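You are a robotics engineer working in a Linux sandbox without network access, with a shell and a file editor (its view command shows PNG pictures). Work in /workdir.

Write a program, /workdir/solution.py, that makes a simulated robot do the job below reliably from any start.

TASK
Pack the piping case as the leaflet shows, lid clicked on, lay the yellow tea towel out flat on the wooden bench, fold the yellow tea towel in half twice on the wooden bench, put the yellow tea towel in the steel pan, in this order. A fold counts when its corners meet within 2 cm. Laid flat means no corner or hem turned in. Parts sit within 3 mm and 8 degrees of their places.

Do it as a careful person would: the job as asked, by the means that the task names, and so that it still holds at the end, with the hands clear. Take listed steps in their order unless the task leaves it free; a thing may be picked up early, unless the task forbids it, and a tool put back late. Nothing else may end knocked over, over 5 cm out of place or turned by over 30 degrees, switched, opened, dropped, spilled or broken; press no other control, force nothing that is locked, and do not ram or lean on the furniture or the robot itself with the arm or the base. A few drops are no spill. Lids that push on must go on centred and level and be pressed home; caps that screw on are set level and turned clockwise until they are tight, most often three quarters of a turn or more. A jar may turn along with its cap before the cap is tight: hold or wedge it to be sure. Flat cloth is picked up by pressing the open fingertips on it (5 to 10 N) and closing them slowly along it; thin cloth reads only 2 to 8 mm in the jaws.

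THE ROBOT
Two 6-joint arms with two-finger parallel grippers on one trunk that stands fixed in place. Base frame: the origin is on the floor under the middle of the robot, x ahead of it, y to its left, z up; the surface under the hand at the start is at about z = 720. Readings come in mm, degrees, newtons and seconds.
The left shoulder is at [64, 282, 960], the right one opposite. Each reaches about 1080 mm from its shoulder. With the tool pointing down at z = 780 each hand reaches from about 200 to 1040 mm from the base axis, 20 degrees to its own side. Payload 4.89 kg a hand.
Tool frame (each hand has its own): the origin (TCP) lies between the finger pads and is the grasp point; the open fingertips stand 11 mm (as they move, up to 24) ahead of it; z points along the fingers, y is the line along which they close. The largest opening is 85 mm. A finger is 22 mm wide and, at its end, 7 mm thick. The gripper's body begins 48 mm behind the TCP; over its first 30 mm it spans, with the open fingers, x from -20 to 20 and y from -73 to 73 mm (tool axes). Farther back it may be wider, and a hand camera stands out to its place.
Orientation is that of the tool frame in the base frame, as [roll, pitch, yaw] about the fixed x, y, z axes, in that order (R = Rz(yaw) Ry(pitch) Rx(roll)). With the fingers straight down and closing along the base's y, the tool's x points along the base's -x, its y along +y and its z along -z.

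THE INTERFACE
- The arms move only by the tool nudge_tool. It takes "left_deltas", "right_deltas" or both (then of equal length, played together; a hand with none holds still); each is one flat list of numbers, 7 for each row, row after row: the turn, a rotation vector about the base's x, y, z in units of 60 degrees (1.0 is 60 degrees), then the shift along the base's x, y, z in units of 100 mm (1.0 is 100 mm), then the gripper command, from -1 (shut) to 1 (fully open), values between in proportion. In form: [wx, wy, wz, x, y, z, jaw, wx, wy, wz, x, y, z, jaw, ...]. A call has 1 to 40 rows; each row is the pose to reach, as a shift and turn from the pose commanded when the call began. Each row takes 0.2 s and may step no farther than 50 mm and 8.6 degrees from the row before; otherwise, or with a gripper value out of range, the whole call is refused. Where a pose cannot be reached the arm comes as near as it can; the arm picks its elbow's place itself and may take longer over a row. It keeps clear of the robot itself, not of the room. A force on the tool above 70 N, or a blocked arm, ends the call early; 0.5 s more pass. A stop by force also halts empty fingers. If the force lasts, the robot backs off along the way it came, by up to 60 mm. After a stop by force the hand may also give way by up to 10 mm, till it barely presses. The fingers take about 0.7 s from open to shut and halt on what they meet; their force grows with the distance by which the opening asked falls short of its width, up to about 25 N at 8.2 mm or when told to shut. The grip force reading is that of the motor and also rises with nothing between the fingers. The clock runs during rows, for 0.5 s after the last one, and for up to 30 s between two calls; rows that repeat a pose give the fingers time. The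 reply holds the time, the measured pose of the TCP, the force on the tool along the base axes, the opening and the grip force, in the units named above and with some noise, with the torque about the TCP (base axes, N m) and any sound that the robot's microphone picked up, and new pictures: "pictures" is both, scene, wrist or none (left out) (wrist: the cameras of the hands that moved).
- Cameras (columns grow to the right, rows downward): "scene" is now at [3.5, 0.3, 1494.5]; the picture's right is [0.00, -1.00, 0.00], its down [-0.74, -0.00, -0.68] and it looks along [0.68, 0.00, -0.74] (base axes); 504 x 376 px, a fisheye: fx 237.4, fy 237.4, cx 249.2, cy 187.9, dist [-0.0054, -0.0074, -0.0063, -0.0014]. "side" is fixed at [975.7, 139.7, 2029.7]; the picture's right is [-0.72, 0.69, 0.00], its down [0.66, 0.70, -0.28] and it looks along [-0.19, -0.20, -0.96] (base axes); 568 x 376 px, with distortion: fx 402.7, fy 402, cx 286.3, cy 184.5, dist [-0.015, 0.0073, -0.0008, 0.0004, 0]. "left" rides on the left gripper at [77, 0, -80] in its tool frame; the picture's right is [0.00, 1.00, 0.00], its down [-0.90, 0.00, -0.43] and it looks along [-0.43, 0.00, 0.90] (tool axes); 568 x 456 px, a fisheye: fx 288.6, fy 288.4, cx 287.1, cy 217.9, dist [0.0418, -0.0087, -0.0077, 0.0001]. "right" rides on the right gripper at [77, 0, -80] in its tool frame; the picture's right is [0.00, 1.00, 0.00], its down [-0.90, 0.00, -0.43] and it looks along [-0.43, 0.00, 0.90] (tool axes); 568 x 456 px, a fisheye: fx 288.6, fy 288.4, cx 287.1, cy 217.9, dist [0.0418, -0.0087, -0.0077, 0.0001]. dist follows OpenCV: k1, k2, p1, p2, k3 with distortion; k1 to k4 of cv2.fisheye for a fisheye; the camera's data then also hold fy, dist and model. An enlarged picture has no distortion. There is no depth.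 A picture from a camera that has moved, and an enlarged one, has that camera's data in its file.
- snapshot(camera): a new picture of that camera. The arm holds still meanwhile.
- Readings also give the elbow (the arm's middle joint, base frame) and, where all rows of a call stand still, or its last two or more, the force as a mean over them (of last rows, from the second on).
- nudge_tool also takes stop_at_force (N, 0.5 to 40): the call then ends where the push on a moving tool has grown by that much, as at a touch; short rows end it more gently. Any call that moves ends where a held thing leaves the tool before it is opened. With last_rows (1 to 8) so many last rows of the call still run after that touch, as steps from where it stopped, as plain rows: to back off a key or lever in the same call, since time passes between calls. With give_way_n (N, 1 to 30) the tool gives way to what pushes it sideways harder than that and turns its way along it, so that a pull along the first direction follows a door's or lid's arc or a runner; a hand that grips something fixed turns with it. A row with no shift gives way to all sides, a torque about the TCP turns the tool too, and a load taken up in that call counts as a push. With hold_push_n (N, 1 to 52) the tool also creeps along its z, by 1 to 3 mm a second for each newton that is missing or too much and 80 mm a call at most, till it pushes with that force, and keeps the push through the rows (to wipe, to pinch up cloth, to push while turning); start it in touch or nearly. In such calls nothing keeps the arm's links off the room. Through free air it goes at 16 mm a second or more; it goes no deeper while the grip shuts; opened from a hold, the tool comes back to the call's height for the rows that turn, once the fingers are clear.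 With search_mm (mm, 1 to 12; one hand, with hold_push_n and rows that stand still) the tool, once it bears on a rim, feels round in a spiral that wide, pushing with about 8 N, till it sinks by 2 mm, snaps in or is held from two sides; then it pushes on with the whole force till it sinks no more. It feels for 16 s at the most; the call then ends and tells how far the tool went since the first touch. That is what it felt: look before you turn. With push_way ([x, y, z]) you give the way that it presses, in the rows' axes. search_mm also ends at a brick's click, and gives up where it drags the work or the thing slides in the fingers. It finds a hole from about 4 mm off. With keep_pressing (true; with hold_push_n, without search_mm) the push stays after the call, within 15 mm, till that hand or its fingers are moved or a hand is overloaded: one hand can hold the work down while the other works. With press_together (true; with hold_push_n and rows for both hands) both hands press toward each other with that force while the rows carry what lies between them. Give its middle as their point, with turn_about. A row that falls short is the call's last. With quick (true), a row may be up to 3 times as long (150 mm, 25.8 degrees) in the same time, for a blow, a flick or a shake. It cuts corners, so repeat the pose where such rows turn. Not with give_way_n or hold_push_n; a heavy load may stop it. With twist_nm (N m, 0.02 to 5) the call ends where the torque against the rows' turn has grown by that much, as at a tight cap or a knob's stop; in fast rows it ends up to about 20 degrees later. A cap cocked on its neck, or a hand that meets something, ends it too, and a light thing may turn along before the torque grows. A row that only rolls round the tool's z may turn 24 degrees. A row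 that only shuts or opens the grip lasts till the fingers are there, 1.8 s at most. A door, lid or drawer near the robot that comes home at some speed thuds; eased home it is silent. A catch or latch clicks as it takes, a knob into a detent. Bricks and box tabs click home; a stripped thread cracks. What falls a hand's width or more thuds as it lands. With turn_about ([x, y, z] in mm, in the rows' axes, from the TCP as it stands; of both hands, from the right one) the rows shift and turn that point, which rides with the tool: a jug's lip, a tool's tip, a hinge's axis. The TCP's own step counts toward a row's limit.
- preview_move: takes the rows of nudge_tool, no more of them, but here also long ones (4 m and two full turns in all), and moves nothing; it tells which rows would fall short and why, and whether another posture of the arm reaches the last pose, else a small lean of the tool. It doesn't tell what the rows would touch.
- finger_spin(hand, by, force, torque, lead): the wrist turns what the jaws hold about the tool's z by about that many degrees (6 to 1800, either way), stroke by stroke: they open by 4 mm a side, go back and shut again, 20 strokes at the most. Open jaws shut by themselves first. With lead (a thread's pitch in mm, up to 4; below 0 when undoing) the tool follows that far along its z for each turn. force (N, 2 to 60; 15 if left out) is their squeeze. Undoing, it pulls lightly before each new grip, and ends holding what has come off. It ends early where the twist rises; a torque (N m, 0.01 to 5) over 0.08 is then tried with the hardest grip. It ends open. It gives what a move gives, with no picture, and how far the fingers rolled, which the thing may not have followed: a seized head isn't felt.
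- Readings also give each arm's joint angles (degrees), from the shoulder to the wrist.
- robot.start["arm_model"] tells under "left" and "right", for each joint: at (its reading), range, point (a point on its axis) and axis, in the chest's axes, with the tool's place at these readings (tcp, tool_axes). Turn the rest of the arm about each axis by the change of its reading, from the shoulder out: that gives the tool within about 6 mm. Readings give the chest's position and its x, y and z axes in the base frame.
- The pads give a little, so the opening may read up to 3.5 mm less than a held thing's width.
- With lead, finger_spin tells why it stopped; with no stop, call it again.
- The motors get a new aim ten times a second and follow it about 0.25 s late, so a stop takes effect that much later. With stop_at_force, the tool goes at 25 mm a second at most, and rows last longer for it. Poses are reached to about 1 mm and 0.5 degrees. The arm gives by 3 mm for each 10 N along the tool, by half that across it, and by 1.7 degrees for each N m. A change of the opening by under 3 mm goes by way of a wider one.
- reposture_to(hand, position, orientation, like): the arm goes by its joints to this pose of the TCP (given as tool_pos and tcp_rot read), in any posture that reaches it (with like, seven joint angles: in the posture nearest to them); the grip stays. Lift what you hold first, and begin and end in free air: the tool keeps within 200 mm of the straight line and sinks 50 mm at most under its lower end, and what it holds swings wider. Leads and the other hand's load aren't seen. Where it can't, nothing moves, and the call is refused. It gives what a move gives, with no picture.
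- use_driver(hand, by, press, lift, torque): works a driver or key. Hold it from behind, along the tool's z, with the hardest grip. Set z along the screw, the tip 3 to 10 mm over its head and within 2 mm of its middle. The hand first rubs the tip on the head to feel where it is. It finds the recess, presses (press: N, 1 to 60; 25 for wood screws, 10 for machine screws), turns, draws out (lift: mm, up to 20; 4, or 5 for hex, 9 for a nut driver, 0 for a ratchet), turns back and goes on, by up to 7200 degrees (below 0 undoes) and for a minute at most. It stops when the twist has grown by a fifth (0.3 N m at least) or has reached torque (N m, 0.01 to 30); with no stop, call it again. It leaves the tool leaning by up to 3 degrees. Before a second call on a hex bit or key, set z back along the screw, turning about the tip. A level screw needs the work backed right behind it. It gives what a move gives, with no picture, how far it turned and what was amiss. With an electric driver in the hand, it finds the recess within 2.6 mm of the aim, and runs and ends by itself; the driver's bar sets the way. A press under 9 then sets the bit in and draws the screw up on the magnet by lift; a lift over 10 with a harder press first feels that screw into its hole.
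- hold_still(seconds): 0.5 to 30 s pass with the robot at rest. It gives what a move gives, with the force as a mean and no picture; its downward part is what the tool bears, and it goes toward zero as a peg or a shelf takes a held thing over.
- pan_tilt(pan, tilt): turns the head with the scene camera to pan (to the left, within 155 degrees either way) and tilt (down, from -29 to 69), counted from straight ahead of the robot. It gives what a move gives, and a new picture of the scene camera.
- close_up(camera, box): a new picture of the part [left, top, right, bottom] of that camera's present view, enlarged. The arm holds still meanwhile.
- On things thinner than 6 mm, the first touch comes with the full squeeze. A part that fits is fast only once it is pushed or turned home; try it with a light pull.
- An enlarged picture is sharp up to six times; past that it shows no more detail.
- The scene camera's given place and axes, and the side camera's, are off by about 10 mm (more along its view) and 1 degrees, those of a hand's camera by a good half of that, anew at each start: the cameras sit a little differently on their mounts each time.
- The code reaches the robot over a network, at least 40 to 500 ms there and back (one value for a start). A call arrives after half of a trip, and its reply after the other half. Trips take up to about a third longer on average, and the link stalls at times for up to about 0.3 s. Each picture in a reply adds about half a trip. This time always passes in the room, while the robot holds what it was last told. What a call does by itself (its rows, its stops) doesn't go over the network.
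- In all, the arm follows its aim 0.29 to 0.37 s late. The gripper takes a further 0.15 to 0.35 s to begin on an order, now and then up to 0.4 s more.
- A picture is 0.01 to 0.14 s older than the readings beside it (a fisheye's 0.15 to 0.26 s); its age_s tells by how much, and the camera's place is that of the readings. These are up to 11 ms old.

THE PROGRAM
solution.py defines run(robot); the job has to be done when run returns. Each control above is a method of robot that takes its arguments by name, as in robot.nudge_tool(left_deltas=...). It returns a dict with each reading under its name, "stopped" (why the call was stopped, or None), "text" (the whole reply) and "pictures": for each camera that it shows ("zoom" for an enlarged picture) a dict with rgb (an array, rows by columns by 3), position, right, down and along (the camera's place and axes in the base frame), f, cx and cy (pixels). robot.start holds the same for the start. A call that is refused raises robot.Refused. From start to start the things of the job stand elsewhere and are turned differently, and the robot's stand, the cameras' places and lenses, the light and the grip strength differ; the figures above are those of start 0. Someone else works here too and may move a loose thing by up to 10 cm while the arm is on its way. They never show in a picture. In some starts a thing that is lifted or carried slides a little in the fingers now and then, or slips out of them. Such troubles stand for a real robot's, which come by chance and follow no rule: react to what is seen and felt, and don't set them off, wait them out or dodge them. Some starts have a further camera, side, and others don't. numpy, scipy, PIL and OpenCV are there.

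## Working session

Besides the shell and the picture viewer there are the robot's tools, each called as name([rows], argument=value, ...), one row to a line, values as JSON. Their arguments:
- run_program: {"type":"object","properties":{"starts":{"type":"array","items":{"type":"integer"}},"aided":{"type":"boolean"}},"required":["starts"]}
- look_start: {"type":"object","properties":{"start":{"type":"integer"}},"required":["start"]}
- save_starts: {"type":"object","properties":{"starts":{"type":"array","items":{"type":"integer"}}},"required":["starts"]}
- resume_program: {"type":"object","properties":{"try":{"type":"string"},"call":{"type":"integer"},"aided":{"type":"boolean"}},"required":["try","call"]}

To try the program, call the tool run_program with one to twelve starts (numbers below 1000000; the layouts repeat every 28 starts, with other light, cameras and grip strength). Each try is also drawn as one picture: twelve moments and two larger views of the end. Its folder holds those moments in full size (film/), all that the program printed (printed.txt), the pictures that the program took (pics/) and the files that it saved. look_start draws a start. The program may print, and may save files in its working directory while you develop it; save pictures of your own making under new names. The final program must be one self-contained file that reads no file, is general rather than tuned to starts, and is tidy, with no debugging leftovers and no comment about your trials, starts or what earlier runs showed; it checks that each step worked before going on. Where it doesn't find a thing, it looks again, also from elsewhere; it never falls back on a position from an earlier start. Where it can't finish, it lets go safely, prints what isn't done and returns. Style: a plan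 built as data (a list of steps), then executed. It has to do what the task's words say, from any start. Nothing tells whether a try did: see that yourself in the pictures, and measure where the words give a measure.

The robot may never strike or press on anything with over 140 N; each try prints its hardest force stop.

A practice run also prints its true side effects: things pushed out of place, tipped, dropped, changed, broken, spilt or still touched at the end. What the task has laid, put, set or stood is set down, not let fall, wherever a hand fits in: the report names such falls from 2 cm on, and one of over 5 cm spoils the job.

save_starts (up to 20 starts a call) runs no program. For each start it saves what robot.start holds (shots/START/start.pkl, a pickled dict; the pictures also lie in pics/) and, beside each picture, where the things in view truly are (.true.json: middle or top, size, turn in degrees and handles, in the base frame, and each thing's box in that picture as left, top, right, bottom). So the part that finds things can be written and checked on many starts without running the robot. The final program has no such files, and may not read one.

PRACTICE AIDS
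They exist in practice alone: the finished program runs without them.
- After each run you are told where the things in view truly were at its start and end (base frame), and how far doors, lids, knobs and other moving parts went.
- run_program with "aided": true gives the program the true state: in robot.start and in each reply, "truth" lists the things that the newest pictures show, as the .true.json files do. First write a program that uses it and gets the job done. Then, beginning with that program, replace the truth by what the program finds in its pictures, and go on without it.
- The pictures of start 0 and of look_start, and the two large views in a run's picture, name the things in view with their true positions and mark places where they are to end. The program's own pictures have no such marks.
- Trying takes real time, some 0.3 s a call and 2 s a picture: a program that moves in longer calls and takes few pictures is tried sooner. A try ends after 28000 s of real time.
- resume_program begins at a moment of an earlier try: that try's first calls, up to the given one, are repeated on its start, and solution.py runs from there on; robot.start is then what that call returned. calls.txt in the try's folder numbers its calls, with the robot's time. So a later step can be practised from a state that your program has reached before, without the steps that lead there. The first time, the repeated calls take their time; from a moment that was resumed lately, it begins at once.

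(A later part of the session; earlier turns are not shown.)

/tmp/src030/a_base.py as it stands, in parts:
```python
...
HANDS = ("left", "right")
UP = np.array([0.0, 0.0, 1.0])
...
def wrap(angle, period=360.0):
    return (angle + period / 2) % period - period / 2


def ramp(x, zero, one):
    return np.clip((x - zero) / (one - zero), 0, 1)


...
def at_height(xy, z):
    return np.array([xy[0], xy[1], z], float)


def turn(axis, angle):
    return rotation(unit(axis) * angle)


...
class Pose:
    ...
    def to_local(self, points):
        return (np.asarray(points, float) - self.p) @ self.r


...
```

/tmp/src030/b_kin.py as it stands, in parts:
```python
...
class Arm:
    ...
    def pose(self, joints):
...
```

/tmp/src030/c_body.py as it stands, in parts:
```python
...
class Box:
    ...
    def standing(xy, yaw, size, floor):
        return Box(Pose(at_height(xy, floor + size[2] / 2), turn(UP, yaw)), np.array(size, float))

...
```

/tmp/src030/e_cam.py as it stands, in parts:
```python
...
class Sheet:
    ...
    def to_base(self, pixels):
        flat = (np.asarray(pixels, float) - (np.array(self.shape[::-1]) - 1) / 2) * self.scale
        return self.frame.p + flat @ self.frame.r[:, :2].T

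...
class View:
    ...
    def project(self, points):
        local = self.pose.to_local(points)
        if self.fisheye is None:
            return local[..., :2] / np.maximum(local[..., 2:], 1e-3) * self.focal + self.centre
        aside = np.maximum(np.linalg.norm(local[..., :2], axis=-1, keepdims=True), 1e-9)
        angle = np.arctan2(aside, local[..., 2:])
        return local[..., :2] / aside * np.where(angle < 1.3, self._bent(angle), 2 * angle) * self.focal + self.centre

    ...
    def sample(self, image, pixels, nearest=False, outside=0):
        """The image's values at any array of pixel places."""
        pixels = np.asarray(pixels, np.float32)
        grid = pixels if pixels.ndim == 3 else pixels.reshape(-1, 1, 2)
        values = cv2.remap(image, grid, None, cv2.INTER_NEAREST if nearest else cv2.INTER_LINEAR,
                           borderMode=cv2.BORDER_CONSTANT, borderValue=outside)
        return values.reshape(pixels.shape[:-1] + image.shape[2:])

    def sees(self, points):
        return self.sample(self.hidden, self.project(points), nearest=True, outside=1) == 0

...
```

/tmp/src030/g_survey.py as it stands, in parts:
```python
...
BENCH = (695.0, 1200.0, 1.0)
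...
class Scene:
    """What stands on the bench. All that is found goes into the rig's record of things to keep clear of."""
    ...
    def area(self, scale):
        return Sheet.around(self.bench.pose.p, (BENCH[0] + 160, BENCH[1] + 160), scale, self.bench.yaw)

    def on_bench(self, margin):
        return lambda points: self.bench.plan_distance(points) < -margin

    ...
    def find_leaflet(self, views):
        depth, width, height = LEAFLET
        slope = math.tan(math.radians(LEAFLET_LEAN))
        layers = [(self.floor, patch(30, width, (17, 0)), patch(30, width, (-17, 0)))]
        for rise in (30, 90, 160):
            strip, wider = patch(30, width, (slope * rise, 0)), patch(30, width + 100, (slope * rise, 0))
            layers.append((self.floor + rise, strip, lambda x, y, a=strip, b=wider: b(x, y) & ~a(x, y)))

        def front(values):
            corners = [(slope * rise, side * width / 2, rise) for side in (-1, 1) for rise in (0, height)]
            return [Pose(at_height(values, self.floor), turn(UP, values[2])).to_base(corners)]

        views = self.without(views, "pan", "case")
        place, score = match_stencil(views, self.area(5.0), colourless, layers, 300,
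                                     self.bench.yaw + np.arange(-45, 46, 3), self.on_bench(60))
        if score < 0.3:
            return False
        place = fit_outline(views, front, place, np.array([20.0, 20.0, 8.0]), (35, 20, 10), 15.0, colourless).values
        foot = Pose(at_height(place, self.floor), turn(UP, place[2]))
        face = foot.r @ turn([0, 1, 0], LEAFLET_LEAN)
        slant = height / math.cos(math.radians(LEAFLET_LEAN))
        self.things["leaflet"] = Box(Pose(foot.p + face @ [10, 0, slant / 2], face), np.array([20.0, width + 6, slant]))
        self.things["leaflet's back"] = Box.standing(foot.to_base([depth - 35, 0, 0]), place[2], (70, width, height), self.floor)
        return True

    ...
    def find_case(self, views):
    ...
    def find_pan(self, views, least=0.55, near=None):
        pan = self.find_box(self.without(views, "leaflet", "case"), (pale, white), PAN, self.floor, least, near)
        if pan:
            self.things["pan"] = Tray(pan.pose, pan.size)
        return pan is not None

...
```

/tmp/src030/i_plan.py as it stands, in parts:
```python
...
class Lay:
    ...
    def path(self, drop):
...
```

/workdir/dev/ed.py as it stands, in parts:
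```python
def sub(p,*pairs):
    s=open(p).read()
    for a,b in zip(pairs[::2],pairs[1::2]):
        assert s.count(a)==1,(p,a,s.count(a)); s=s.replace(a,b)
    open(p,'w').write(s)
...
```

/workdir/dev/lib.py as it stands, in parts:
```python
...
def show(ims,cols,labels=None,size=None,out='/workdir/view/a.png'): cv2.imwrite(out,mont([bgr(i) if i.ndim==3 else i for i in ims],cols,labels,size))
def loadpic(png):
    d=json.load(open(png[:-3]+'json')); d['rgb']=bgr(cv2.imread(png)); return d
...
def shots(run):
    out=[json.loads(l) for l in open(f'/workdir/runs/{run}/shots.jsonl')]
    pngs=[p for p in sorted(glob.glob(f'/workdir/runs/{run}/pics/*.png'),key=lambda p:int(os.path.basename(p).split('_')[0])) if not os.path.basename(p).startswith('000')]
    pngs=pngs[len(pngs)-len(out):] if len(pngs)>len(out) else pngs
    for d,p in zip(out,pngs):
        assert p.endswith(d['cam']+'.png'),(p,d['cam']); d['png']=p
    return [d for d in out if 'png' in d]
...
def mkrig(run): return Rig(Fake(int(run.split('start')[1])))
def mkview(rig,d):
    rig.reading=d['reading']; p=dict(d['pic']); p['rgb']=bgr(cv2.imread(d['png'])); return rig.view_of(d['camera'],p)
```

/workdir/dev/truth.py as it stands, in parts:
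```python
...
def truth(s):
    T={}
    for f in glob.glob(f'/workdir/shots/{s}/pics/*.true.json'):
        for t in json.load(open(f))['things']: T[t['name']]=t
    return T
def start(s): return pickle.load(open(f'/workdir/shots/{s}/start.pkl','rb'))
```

```bash
cd /workdir; cat dev/t_sur.py; cat src/f_fit.py; grep -n "def colourless" -A6 src/*.py; python - <<'E'
exec(open('dev/lib.py').read())
S=shots('030_start149')
show([loadpic(d['png'])['rgb'] for d in S[:6]],3,[os.path.basename(d['png']) for d in S[:6]])
print(truth(149%28).keys() if hasattr(truth(149%28),'keys') else '')
E
```

```text
exec(open('/workdir/dev/lib.py').read())
np.set_printoptions(suppress=True,linewidth=200,precision=1)
def err(box,t,period=180,off=0):
    c=t.get('centre',t.get('top')); return f"{box.pose.p[0]-c[0]:.0f},{box.pose.p[1]-c[1]:.0f},{wrap(box.yaw-t['yaw']-off,period):.1f}"
if sys.argv[1]=='bench':
  for s in range(28):
    rig=mkrig(f'x_start{s}'); sc=Scene(rig); st=start(s); t=time.time()
    V=[rig.view_of(c,st['pictures'][c]) for c in('scene','left','right')]
    ok=sc.find_bench(V); print(s,ok and err(sc.bench,truth(s)['wooden bench'],180,90),ok and round(sc.bench.yaw),end=' | ')
  print(time.time()-t)
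else:
  for s in map(int,sys.argv[1:]):
    r=f'010_start{s}'; S=shots(r); rig=mkrig(r); sc=Scene(rig); st=start(s); T=truth(s); T.update(S[-1]['truth']); t=time.time()
    sc.find_bench([rig.view_of(c,st['pictures'][c]) for c in('scene','left','right')])
    V=[mkview(rig,d) for d in S if d['tag'].startswith('survey')]
    sc.refine_bench(V); o=[s,'bench',err(sc.bench,T['wooden bench'],180,90)]
    o+=['case',sc.find_case(V) and err(sc.things['case'],T['piping case'],360),sc.find_pan(V)]
    o+=['leaf',sc.find_leaflet(V)]; L=T.get('piping case leaflet')
    if L: b=sc.things["leaflet's back"]; o+=[np.round(b.pose.to_base([35-96.5,0,0])[:2]-L['centre'][:2]),round(wrap(b.yaw-L['yaw']-90,180),1)]
    C=[mkview(rig,d) for d in S if d['tag'].startswith('case') and d['cam']!='zoom']; hands=tuple(h for h in HANDS if any(v.camera==h for v in C))
    f=sc.fit_case(C+[v for v in V if v.sees(sc.case.p[None])[0]],hands); sc.set_case(f.values[:3])
    for k,h in enumerate(hands): rig.mounts[h]=f.values[3+6*k:9+6*k]
    o+=[err(sc.things['case'],T['piping case'],360),round(f.agreement,2)]; sc.name_pegs(C); o+=[list(sc.pegs)==['teal','blue','purple','pink','brown','red','orange','yellow','green']]
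    V=[mkview(rig,d) for d in S if d['tag'].startswith('survey')]
    o+=['pan',sc.find_pan(V) and err(sc.things['pan'],T['towel pan']),'lid',sc.find_lid(V) and err(sc.things['lid'],T['case lid']),'board',sc.find_board(V) and err(sc.things['board'],T['black pastry board']),sc.find_towel(V)]
    t1=time.time(); o+=['missing',sc.find_tips(V)]
    for c in COLOURS:
        if c in sc.things and dist(sc.things[c].middle,T[c+' piping tip']['centre'])>3: tp=sc.things[c]; tt=T[c+' piping tip']; o+=[f"{c[:3]} {dist(tp.middle,tt['centre']):.1f}"+('' if abs(math.degrees(math.acos(tp.axis[2]))-tt['tilt'])<20 else ' TILT')]
    o+=[f'{t1-t:.0f}s {time.time()-t1:.0f}s close']
    for d in S:
        if d['tag'] in COLOURS and d['cam']!='zoom':
            tt=T[d['tag']+' piping tip']; tp,q=sc.measure_tip([mkview(rig,d)],d['tag'],np.array(tt['centre'])+[7,-5,0],25.,sc.things.get(d['tag']))
            if not tp or dist(tp.middle,tt['centre'])>1.6 or q<.6: o+=[f"{d['tag'][:3]} {dist(tp.middle,tt['centre']):.1f}/{q:.2f}"+(f" tilt{math.degrees(math.acos(tp.axis[2])):.0f}" if tt['tilt']>9 or tp.axis[2]<.9 else '') if tp else d['tag']+' NONE']
    print(*o)
# ---------------------------------------------------------------- finding shapes in pictures

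def wood(view):
    return ramp(abs(view.hue - 31), 14, 10) * ramp(abs(view.saturation - 0.52), 0.34, 0.26) * ramp(view.brightness, 0.3, 0.45)


def pale(view):
    return ramp(view.saturation, 0.26, 0.18) * ramp(view.brightness, 0.5, 0.65)


def white(view):
    return ramp(view.saturation, 0.13, 0.07) * ramp(view.brightness, 0.5, 0.65)


def dark_grey(view):
    return ramp(view.saturation, 0.36, 0.26) * ramp(view.brightness, 0.75, 0.6)


def colourless(view):
    return ramp(view.saturation, 0.28, 0.18)


def merged(views, sheet, measure):
    """A measure of the pictures on the sheet, as their mean by how steeply each looks; and where any of them sees."""
    points, total, weights = sheet.points(), np.zeros(sheet.shape), np.full(sheet.shape, 1e-9)
    for view in views:
        values, seen = view.flatten(sheet, measure(view).astype(np.float32))
        away = view.pose.p - points
        weight = seen * away[..., 2] ** 2 / np.sum(away ** 2, -1) ** 2 * 1e5
        total, weights = total + values * weight, weights + weight
    return (total / weights).astype(np.float32), weights > 1e-6


def patch(length, width, at=(0.0, 0.0)):
    return lambda x, y: (abs(x - at[0]) <= length / 2) & (abs(y - at[1]) <= width / 2)


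def border(length, width, thickness):
    return lambda x, y: patch(length + 2 * thickness, width + 2 * thickness)(x, y) & ~patch(length, width)(x, y)


def match_stencil(views, area, measure, layers, radius, yaws, allowed=None):
    """Where on the area a shape fits best, as (x, y, yaw) and a score that is 1 for a perfect fit.

    Each layer holds a height, the part of the shape in which the measure is high, and the part in which it is low.
    """
    maps = []
    for z, _, _ in layers:
        values, seen = merged(views, Sheet(Pose(at_height(area.frame.p, z), area.frame.r), area.size, area.scale), measure)
        maps.append(((values - 0.5) * seen).astype(np.float32))
    steps = np.arange(-int(radius / area.scale), int(radius / area.scale) + 1) * area.scale
    offsets = np.dstack(np.meshgrid(steps, steps)) @ area.frame.r[:2, :2].T
    possible = True if allowed is None else allowed(area.points())
    best = (-np.inf, None)
    for yaw in yaws:
        x, y = np.moveaxis(offsets @ turn(UP, yaw)[:2, :2], -1, 0)
        score = 0.0
        for image, (_, high, low) in zip(maps, layers):
            high, low = high(x, y), low(x, y)
            kernel = (high / high.sum() - low / low.sum()).astype(np.float32)
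            score = score + cv2.filter2D(image, -1, kernel, borderType=cv2.BORDER_CONSTANT) / len(layers)
        row, column = np.unravel_index(np.argmax(np.where(possible, score, -1)), area.shape)
        if score[row, column] > best[0]:
            best = (float(score[row, column]), np.array([*area.to_base([column, row])[:2], yaw]))
    return best[1], best[0]


class Rim:
    """Evenly spaced points on the outline that a convex solid has in a view, cast on the solid's middle level."""

    def __init__(self, view, corners, spacing):
        self.view, self.z = view, float(corners[:, 2].mean())
        self.height = view.pose.p[2] - self.z
        cast = view.cast(corners, self.z)
        hull = cv2.convexHull(cast[:, :2].astype(np.float32), returnPoints=False)[:, 0]
        sides = cast[np.roll(hull, -1)] - cast[hull]
        lengths = np.maximum(np.linalg.norm(sides, axis=1), 1e-9)
        marks = np.concatenate([[0], np.cumsum(lengths)])
        count = int(np.clip(marks[-1] / spacing, 8, 600))
        side, self.share = np.divmod(np.interp((np.arange(count) + 0.5) / count * marks[-1], marks, range(len(marks))), 1)
        side = side.astype(int)
        self.first, self.second = hull[side], np.roll(hull, -1)[side]
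        self.normals = np.cross(sides[side] / lengths[side, None], UP)
        self.points = self.placed(corners)

    def placed(self, corners):
        cast = self.view.cast(corners, self.z)
        return cast[self.first] + (cast[self.second] - cast[self.first]) * self.share[:, None]

    def find_edges(self, reach, image):
        """Looks across the outline for the sharpest step in colour, or the sharpest fall of a measure."""
        view = self.view
        grain = dist(view.pose.p, self.points.mean(0)) / view.focal[0]
        reach, step = max(reach, 2 * grain), max(grain / 2, reach / 25)
        offsets = np.arange(-int(reach / step) - 3, int(reach / step) + 4) * step
        pixels = view.project(self.points[:, None] + self.normals[:, None] * offsets[:, None])
        change = 3.8 * ndimage.gaussian_filter1d(view.sample(image, pixels), 1.5, axis=1, order=1, mode="nearest")
        change = np.linalg.norm(change, axis=2) if image.ndim == 3 else -0.4 * change
        peak = np.argmax((change * (1 - 0.4 * (offsets / reach) ** 2))[:, 2:-2], 1) + 2
        before, at, after = (change[np.arange(len(peak)), peak + k] for k in (-1, 0, 1))
        shift = np.clip(0.5 * (after - before) / np.maximum(2 * at - before - after, 1e-6), -1, 1)
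        self.pixels = view.project(self.points + self.normals * (offsets[peak] + shift * step)[:, None])
        self.seen = ~view.sample(view.hidden, pixels, nearest=True, outside=1).any(1)
        self.weights = self.seen * ramp(at, 0.03, 0.12)
        self.noise = 0.3 * grain + 0.05

    def misses(self, corners):
        apart = np.sum((self.view.on_level(self.pixels, self.z) - self.placed(corners)) * self.normals, 1)
        return apart * self.height / (self.view.pose.p[2] - self.z)


@dataclass
class Fit:
    values: np.ndarray
    agreement: float
    coverage: float


def plain_colours(view):
    return view.rgb / 255


def fit_outline(views, solids, guess, spread, reaches, spacing, image=plain_colours, tolerance=1.0):
    """Moves a model till its outline lies on the pictures' edges.

    `solids` makes the model's convex parts from its values, which start at `guess` and are known to about `spread`.
    The result tells the share of the visible outline that has an edge within `tolerance`, and the share in view.
    """
    values, images = np.array(guess, float), [image(view).astype(np.float32) for view in views]
    if not views:
        return Fit(values, 0.0, 0.0)
    for reach in reaches:
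        rims = [(k, Rim(view, corners, spacing), picture)
                for k, corners in enumerate(solids(values)) for view, picture in zip(views, images)]
        for _, rim, picture in rims:
            rim.find_edges(reach, picture)

        def residuals(trial):
            parts, found = solids(trial), []
            for k, rim, _ in rims:
                miss, soft = rim.misses(parts[k]), max(reach / 4, 2 * rim.noise)
                found.append(np.sign(miss) * np.sqrt(rim.weights * np.log1p((miss / soft) ** 2)) * soft / rim.noise)
            return np.concatenate(found + [3 * (trial - guess) / spread])

        values = least_squares(residuals, values, x_scale=spread, max_nfev=8, xtol=1e-4).x
    parts = solids(values)
    close = np.concatenate([(abs(rim.misses(parts[k])) < tolerance + rim.noise) * rim.weights for k, rim, _ in rims])
    seen = np.concatenate([rim.seen for _, rim, _ in rims])
    return Fit(values, float(close.sum() / max(seen.sum(), 1)), float(seen.mean()))
src/f_fit.py:19:def colourless(view):
src/f_fit.py-20-    return ramp(view.saturation, 0.28, 0.18)
src/f_fit.py-21-
src/f_fit.py-22-
src/f_fit.py-23-def merged(views, sheet, measure):
src/f_fit.py-24-    """A measure of the pictures on the sheet, as their mean by how steeply each looks; and where any of them sees."""
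src/f_fit.py-25-    points, total, weights = sheet.points(), np.zeros(sheet.shape), np.full(sheet.shape, 1e-9)
dict_keys(['piping case', 'red piping tip', 'orange piping tip', 'yellow piping tip', 'green piping tip', 'teal piping tip', 'blue piping tip', 'purple piping tip', 'pink piping tip', 'brown piping tip', 'case lid', 'yellow tea towel', 'wooden bench', 'towel pan', 'black pastry board', 'steel pan'])
```

View /workdir/view/a.png

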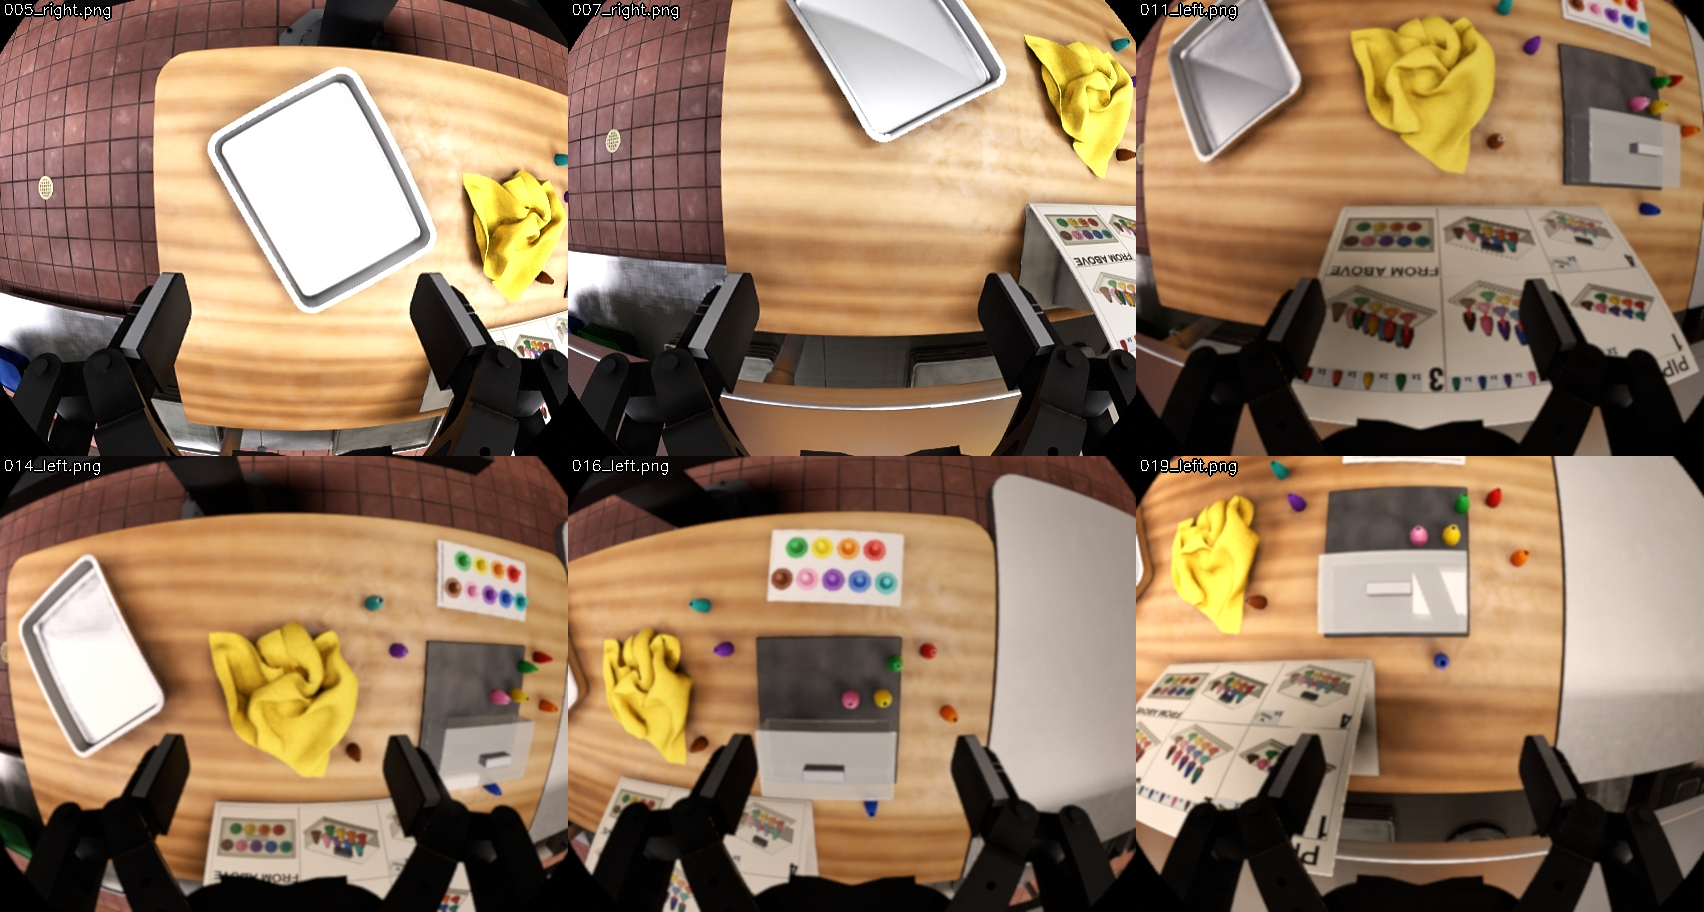

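```bash
cd /workdir; cat src/e_cam.py | sed -n 1,100p; cat > dev/t_leaf.py <<'E'
exec(open('/workdir/dev/lib.py').read())
np.set_printoptions(suppress=True,linewidth=200,precision=1)
def err(box,t,period=180,off=0):
    c=t.get('centre',t.get('top')); return f"{box.pose.p[0]-c[0]:.0f},{box.pose.p[1]-c[1]:.0f},{wrap(box.yaw-t['yaw']-off,period):.1f}"
ms=match_stencil; last=[]
def match_stencil(*a,**k):
    r=ms(*a,**k); last.append(r); return r
def log(*a): pass
for r in sys.argv[1:]:
    s=int(r.split('start')[1]); S=shots(r); rig=mkrig(r); sc=Scene(rig); st=start(s%28); T={}
    for d in S[5::-1]: T.update(d['truth'])
    if 'wooden bench' not in T: T.update(truth(s%28))
    b=T['wooden bench']; c=b.get('centre',b.get('top')); y=wrap(b['yaw']-90,180)
    sc.bench=Box.standing(c,y,BENCH,719)
    V=[mkview(rig,d) for d in S[:6]]
    o=[r,sc.find_case(V),round(last[-1][1],2),sc.find_pan(V),'leaf',sc.find_leaflet(V),round(last[-1][1],2)]; L=T.get('piping case leaflet')
    if L and 'leaflet' in sc.things: b=sc.things["leaflet's back"]; o+=[np.round(b.pose.to_base([35-96.5,0,0])[:2]-L['centre'][:2]),round(wrap(b.yaw-L['yaw']-90,180),1)]
    if L:
        foot=Pose(at_height(np.array(L['centre']),720),turn(UP,y+wrap(L['yaw']-90-y,180)))
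        pts=foot.to_base([(-96.5+z*.5,v,z) for z in np.linspace(10,200,12) for v in np.linspace(-190,190,20)])
        for h in HANDS:
            sat=np.concatenate([[]]+[v.sample(v.saturation,v.project(pts[v.sees(pts)])) for v in V if v.camera==h and v.sees(pts).sum()>0])
            o+=[h,len(sat) and np.round(np.percentile(sat,[25,50]),2).tolist(),[round(float(v.wood_saturation),2) for v in V if v.camera==h]]
    print(*o,flush=True)
E
python dev/t_leaf.py $(ls runs | grep -E '^030')
```

```text
# ---------------------------------------------------------------- pictures

@dataclass
class Sheet:
    """A level grid of pixels: columns along the frame's x, rows along its y."""

    frame: Pose
    size: tuple
    scale: float

    @staticmethod
    def around(centre, size, scale, yaw=0.0):
        return Sheet(Pose(np.array(centre, float), turn(UP, yaw)), size, scale)

    @property
    def shape(self):
        return int(self.size[1] / self.scale), int(self.size[0] / self.scale)

    def to_base(self, pixels):
        flat = (np.asarray(pixels, float) - (np.array(self.shape[::-1]) - 1) / 2) * self.scale
        return self.frame.p + flat @ self.frame.r[:, :2].T

    def to_pixels(self, points):
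        flat = (np.asarray(points, float)[..., :2] - self.frame.p[:2]) @ self.frame.r[:2, :2]
        return flat / self.scale + (np.array(self.shape[::-1]) - 1) / 2

    def points(self):
        return self.to_base(np.dstack(np.meshgrid(np.arange(self.shape[1]), np.arange(self.shape[0]))))


class View:
    """A picture and its camera. `mount` is the camera's measured offset from where it is said to be."""

    def __init__(self, camera, picture, mount):
        self.camera = camera
        self.rgb = np.ascontiguousarray(picture["rgb"])
        axes = np.column_stack([picture["right"], picture["down"], picture["along"]])
        self.given = Pose(np.array(picture["position"], float), Rotation.from_matrix(axes).as_matrix())
        self.focal = np.array([picture["f"], picture.get("fy", picture["f"])], float)
        self.centre = np.array([picture["cx"], picture["cy"]], float)
        self.fisheye = np.array(picture["dist"], float) if picture.get("model") == "fisheye" else None
        self.remount(mount)
        self.hidden = np.zeros(self.rgb.shape[:2], np.uint8)
        if self.fisheye is not None:
            rows, columns = np.indices(self.hidden.shape)
            self.hidden[np.hypot(columns - self.centre[0], rows - self.centre[1]) > 1.04 * self.focal[0]] = 1
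        self.hue, self.saturation, value = cv2.split(cv2.cvtColor(self.rgb.astype(np.float32) / 255, cv2.COLOR_RGB2HSV))
        timber = (abs(self.hue - 31) < 9) & (abs(self.saturation - 0.48) < 0.2) & (value > 0.4)
        plenty = timber.mean() > 0.03
        self.brightness = value / (np.median(value[timber]) if plenty else 0.78)
        self.wood_saturation = np.percentile(self.saturation[timber], 80) if plenty else 0.6

    def remount(self, mount):
        self.pose = self.given.carrying(Pose(mount[:3], rotation(mount[3:])))

    def _bent(self, angle):
        return angle * np.polyval([*self.fisheye[::-1], 1.0], angle ** 2)

    def project(self, points):
        local = self.pose.to_local(points)
        if self.fisheye is None:
            return local[..., :2] / np.maximum(local[..., 2:], 1e-3) * self.focal + self.centre
        aside = np.maximum(np.linalg.norm(local[..., :2], axis=-1, keepdims=True), 1e-9)
        angle = np.arctan2(aside, local[..., 2:])
        return local[..., :2] / aside * np.where(angle < 1.3, self._bent(angle), 2 * angle) * self.focal + self.centre

    def rays(self, pixels):
        flat = (np.asarray(pixels, float) - self.centre) / self.focal
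        if self.fisheye is None:
            local = np.concatenate([flat, np.ones_like(flat[..., :1])], -1)
        else:
            aside = np.maximum(np.linalg.norm(flat, axis=-1, keepdims=True), 1e-9)
            angles = np.linspace(0, 1.3, 400)
            angle = np.interp(aside, self._bent(angles), angles)
            local = np.concatenate([flat / aside * np.sin(angle), np.cos(angle)], -1)
        return (local / np.linalg.norm(local, axis=-1, keepdims=True)) @ self.pose.r.T

    def on_level(self, pixels, z):
        rays = self.rays(pixels)
        return self.pose.p + rays * (z - self.pose.p[2]) / np.minimum(rays[..., 2:], -1e-3)

    def cast(self, points, z):
        """Where the camera sees these points against the level z."""
        away = np.asarray(points, float) - self.pose.p
        return self.pose.p + away * (z - self.pose.p[2]) / np.minimum(away[..., 2:], -1e-3)

    def sample(self, image, pixels, nearest=False, outside=0):
        """The image's values at any array of pixel places."""
        pixels = np.asarray(pixels, np.float32)
        grid = pixels if pixels.ndim == 3 else pixels.reshape(-1, 1, 2)
        values = cv2.remap(image, grid, None, cv2.INTER_NEAREST if nearest else cv2.INTER_LINEAR,
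                           borderMode=cv2.BORDER_CONSTANT, borderValue=outside)
        return values.reshape(pixels.shape[:-1] + image.shape[2:])

    def sees(self, points):
        return self.sample(self.hidden, self.project(points), nearest=True, outside=1) == 0

    def flatten(self, sheet, image=None):
        """The picture as it would lie on the sheet, and where on the sheet it sees anything."""
        pixels = self.project(sheet.points())
030_start138 True 0.77 True leaf True 0.59 [-3.  5.] 0.5 left 0 [] right [0.08, 0.11] [0.5, 0.54, 0.52, 0.47, 0.52, 0.53]
030_start139 True 0.81 True leaf True 0.66 [ 1. -4.] -0.4 left 0 [] right [0.05, 0.07] [0.49, 0.52, 0.51, 0.46, 0.48, 0.47]
030_start140 True 0.74 True leaf True 0.46 [ 1. -4.] -0.7 left [0.16, 0.21] [0.57, 0.58] right [0.08, 0.11] [0.46, 0.53, 0.56, 0.47]
030_start142 True 0.82 True leaf True 0.65 [5. 6.] -0.3 left 0 [] right [0.09, 0.11] [0.44, 0.51, 0.5, 0.42, 0.49, 0.52]
030_start144 True 0.85 True leaf True 0.59 [1. 2.] -0.1 left [0.08, 0.1] [0.52, 0.55] right [0.05, 0.07] [0.48, 0.52, 0.54, 0.46]
030_start147 True 0.78 True leaf True 0.79 [ 5. -0.] -1.3 left [0.04, 0.06] [0.5, 0.51, 0.48, 0.49, 0.51, 0.44] right 0 []
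030_start149 True 0.84 True leaf True 0.46 [-262.  144.] -48.9 left [0.19, 0.22] [0.6, 0.56, 0.57, 0.6] right [0.06, 0.09] [0.52, 0.52]
030_start153 True 0.62 True leaf True 0.57 [3. 1.] -1.1 left [0.15, 0.19] [0.55, 0.58] right [0.08, 0.1] [0.48, 0.54, 0.55, 0.5]
030_start154 True 0.8 True leaf True 0.6 [-2. -4.] -0.5 left [0.06, 0.07] [0.49, 0.55] right [0.05, 0.06] [0.44, 0.51, 0.5, 0.44]
030_start158 True 0.74 True leaf True 0.47 [ 4. -3.] -2.5 left [0.07, 0.08] [0.51, 0.55] right [0.16, 0.18] [0.55, 0.59, 0.6, 0.55]
030_start161 True 0.64 True leaf True 0.63 [4. 1.] 0.7 left [0.07, 0.11] [0.5, 0.52, 0.53, 0.5, 0.49, 0.51] right 0 []
030_start165 True 0.92 True leaf True 0.61 [-3.  2.] 0.0 left [0.12, 0.15] [0.58, 0.56, 0.56, 0.57] right [0.11, 0.12] [0.51, 0.54]
```

```bash
cd /workdir; python - <<'E'
exec(open('/workdir/dev/ed.py').read())
sub('src/f_fit.py','''def merged(views''','''def paper(view):
    return ramp(view.wood_saturation - view.saturation, 0.2, 0.3) * ramp(view.brightness, 0.3, 0.45)


def merged(views''')
sub('src/g_survey.py','''        place, score = match_stencil(views, self.area(5.0), colourless, layers, 300,
                                     self.bench.yaw + np.arange(-45, 46, 3), self.on_bench(60))''','''        place, score = match_stencil(views, self.area(5.0), paper, layers, 300, self.bench.yaw + np.arange(-45, 46, 3),
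                                     lambda points: self.on_bench(60)(points) & (self.bench.pose.to_local(points)[..., 0] > 0))''',
'(35, 20, 10), 15.0, colourless)','(35, 20, 10), 15.0, paper)')
E
(python dev/t_leaf.py $(ls runs | grep -E '^0(30|29|28|27|26|25|24|23|22)_') 2>&1 | cut -c1-90 > /tmp/leaf.txt &) ; n=$(grep -n -m1 'TROUBLE Blocked' runs/030_start139/log.txt | cut -d: -f1); sed -n "$((n-8)),$((n+12))p" runs/030_start139/log.txt | cut -c1-400; echo; n=$(grep -n -m1 'TROUBLE Blocked' runs/030_start138/log.txt | cut -d: -f1); sed -n "$((n-8)),$((n+3))p" runs/030_start138/log.txt | cut -c1-400;  echo; n=$(grep -n -m1 'FAILED OutOf' runs/030_start144/log.txt | cut -d: -f1); sed -n "$((n-8)),$((n+3))p" runs/030_start144/log.txt | cut -c1-400
```

```text
  box (194.0, 106.0, 57.0) 0.73 pale
TRUTH watch open 0.89 top 756.0 corners [[680, -571, 721], [317, -599, 734], [297, -289, 721], [701, -268, 721]] d01,32,03,12,02,13 [364, 405, 304, 311, 476, 507]
FLAT? [398. 283. 410. 297.] needs [20. 36.  8. 22.] blunt 17 wavy 18 area 0.909 room 25 1.0
HEMS [([317, -604], -122, 0.7), ([685, -564], -62, 3.4), ([701, -262], 50, 0.6), ([294, -287], 140, 0.8)]
VARY b4 h55
  plan 294 294 5 [382, 397, 403, 389, 387] 3
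SCHEME 382 {'left': ([319, -323, 721], 185), 'right': ([683, -301, 721], 5)} [ 46. -16.] 0 edge 7.0 376 {'l': [10, 24, 36, 48, 36, 36, 36, 36, 36, 24, 0, 31, 31, 31, 0], 'r': [0, 0, 0, 0, 0, 12, 24, 24, 24, 24, 0, 31, 31, 31, 0]}
#522 t1308 r2751 nudge  r8 [390.0, -589.3, 1130.1] F[0.3, -0.6, 0.1] w85.0 g0.0 
TROUBLE Blocked('the left hand has no clear way')
#523 t1311 r2752 nudge  r9 [556.5, -420.2, 1066.1] F[0.2, 0.0, -1.0] w85.0 g0.0 
#524 t0 r2753 snaps right  taken:
  box (215.0, 275.0, 40.0) 0.78 white
  box (194.0, 106.0, 57.0) 0.82 pale
TRUTH watch open 0.89 top 756.0 corners [[680, -571, 721], [317, -599, 734], [297, -289, 721], [701, -268, 721]] d01,32,03,12,02,13 [364, 405, 304, 311, 476, 507]
FLAT? [399. 280. 409. 298.] needs [19. 39.  9. 21.] blunt 16 wavy 16 area 0.91 room 26 1.0
HEMS [([318, -604], -121, 0.8), ([687, -563], -61, 3.1), ([703, -262], 48, 0.7), ([294, -287], 140, 0.7)]
VARY b14 h35
  plan 290 290 4 [342, 335, 356, 341, 328] 4
SCHEME 328 {'left': ([319, -323, 721], 185), 'right': ([683, -301, 721], 3)} [86.  8.] -8 edge 7.0 376 {'l': [10, 24, 36, 36, 36, 24, 24, 24, 12, 12, 12, 35, 35, 35, 0], 'r': [0, 0, 0, 0, 0, 12, 24, 24, 24, 24, 0, 23, 23, 23, 0]}
#525 t1322 r2769 nudge  r8 [389.8, -590.2, 1130.5] F[1.0, 0.3, 0.4] w85.0 g0.0 
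TROUBLE Blocked('the left hand has no clear way')

  box (194.0, 106.0, 57.0) 0.71 pale
TRUTH watch open 0.88 top 741.0 corners [[704, -314, 730], [296, -276, 721], [290, -586, 721], [598, -594, 721]] d01,32,03,12,02,13 [410, 308, 300, 310, 495, 439]
FLAT? [367. 307. 428. 302.] needs [ 51.  12. -10.  17.] blunt 13 wavy 17 area 0.923 room 5 1.0
HEMS [([632, -619], -69, 2.1), ([706, -312], 35, 0.2), ([343, -252], 104, 4.3), ([296, -277], 132, 1.6), ([290, -587], -126, 1.3)]
VARY b14 h35
  plan 167 167 38 [383] 1
SCHEME 383 {'left': ([317, -316, 721], 177), 'right': ([678, -346, 721], -10)} [229. -32.] 90  20.0 376 {'l': [10, 24, 36, 60, 60, 48, 48, 24, 24, 17, 17, 17, 12], 'r': [0, 0, 0, 0, 0, 0, 0, 0, 12, 35, 35, 35, 12]}
#164 t401 r908 nudge  r8 [391.0, -588.5, 1132.3] F[-1.3, 0.7, -0.7] w85.2 g0.0 
TROUBLE Blocked('the left hand has no clear way')
#165 t403 r910 nudge  r8 [537.2, -433.6, 1063.9] F[-0.7, 0.6, 0.5] w85.2 g0.0 
#166 t0 r911 snaps right  taken:
  box (215.0, 275.0, 40.0) 0.74 white

#307 t0 r1469 snaps right  taken:
  shift [ 0. -2.  0.] 2.0 1.0 156
#308 t786 r1470 nudge  r5 [764.5, -189.8, 760.1] F[0.0, 0.0, -0.4] w48.3 g0.0 
#309 t788 r1473 nudge  r7 [764.4, -190.9, 744.6] F[-0.2, 0.1, 2.2] w48.3 g0.1 stopped in row 7 (right hand): the force on the tool changed
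#310 t792 r1481 nudge  r9 [765.9, -189.2, 747.4] F[-0.21, 1.95, 13.7] w9.6 g7.9 
#311 t794 r1487 nudge  r1 [765.6, -190.1, 747.4] F[1.7, 0.2, 11.9] w3.6 g32.3 
  PINCH right 0 3.6 32.3 0 13
#312 t800 r1503 nudge  l29 [612.3, -192.5, 926.0] F[-0.5, 0.6, 0.0] w47.9 g0.0  left hand out of reach, approached as far as the arm can:row 26 (row 26: the arm would meet the other arm; short by 45.0 mm and 0.0 degrees)
FAILED OutOfReach('a pose was out of reach')
#313 t804 r1509 nudge  r4 [765.7, -190.3, 747.2] F[-0.01, -0.14, 1.38] w46.2 g0.1 
#314 t805 r1511 nudge  r6 [764.5, -191.1, 752.8] F[-0.5, 0.3, -0.2] w46.2 g0.1  right hand out of reach, approached as far as the arm can:row 2 (row 2: the arm would meet the other arm; short by 13.0 mm and 0.0 degrees)
===== lay the towel out flat
```

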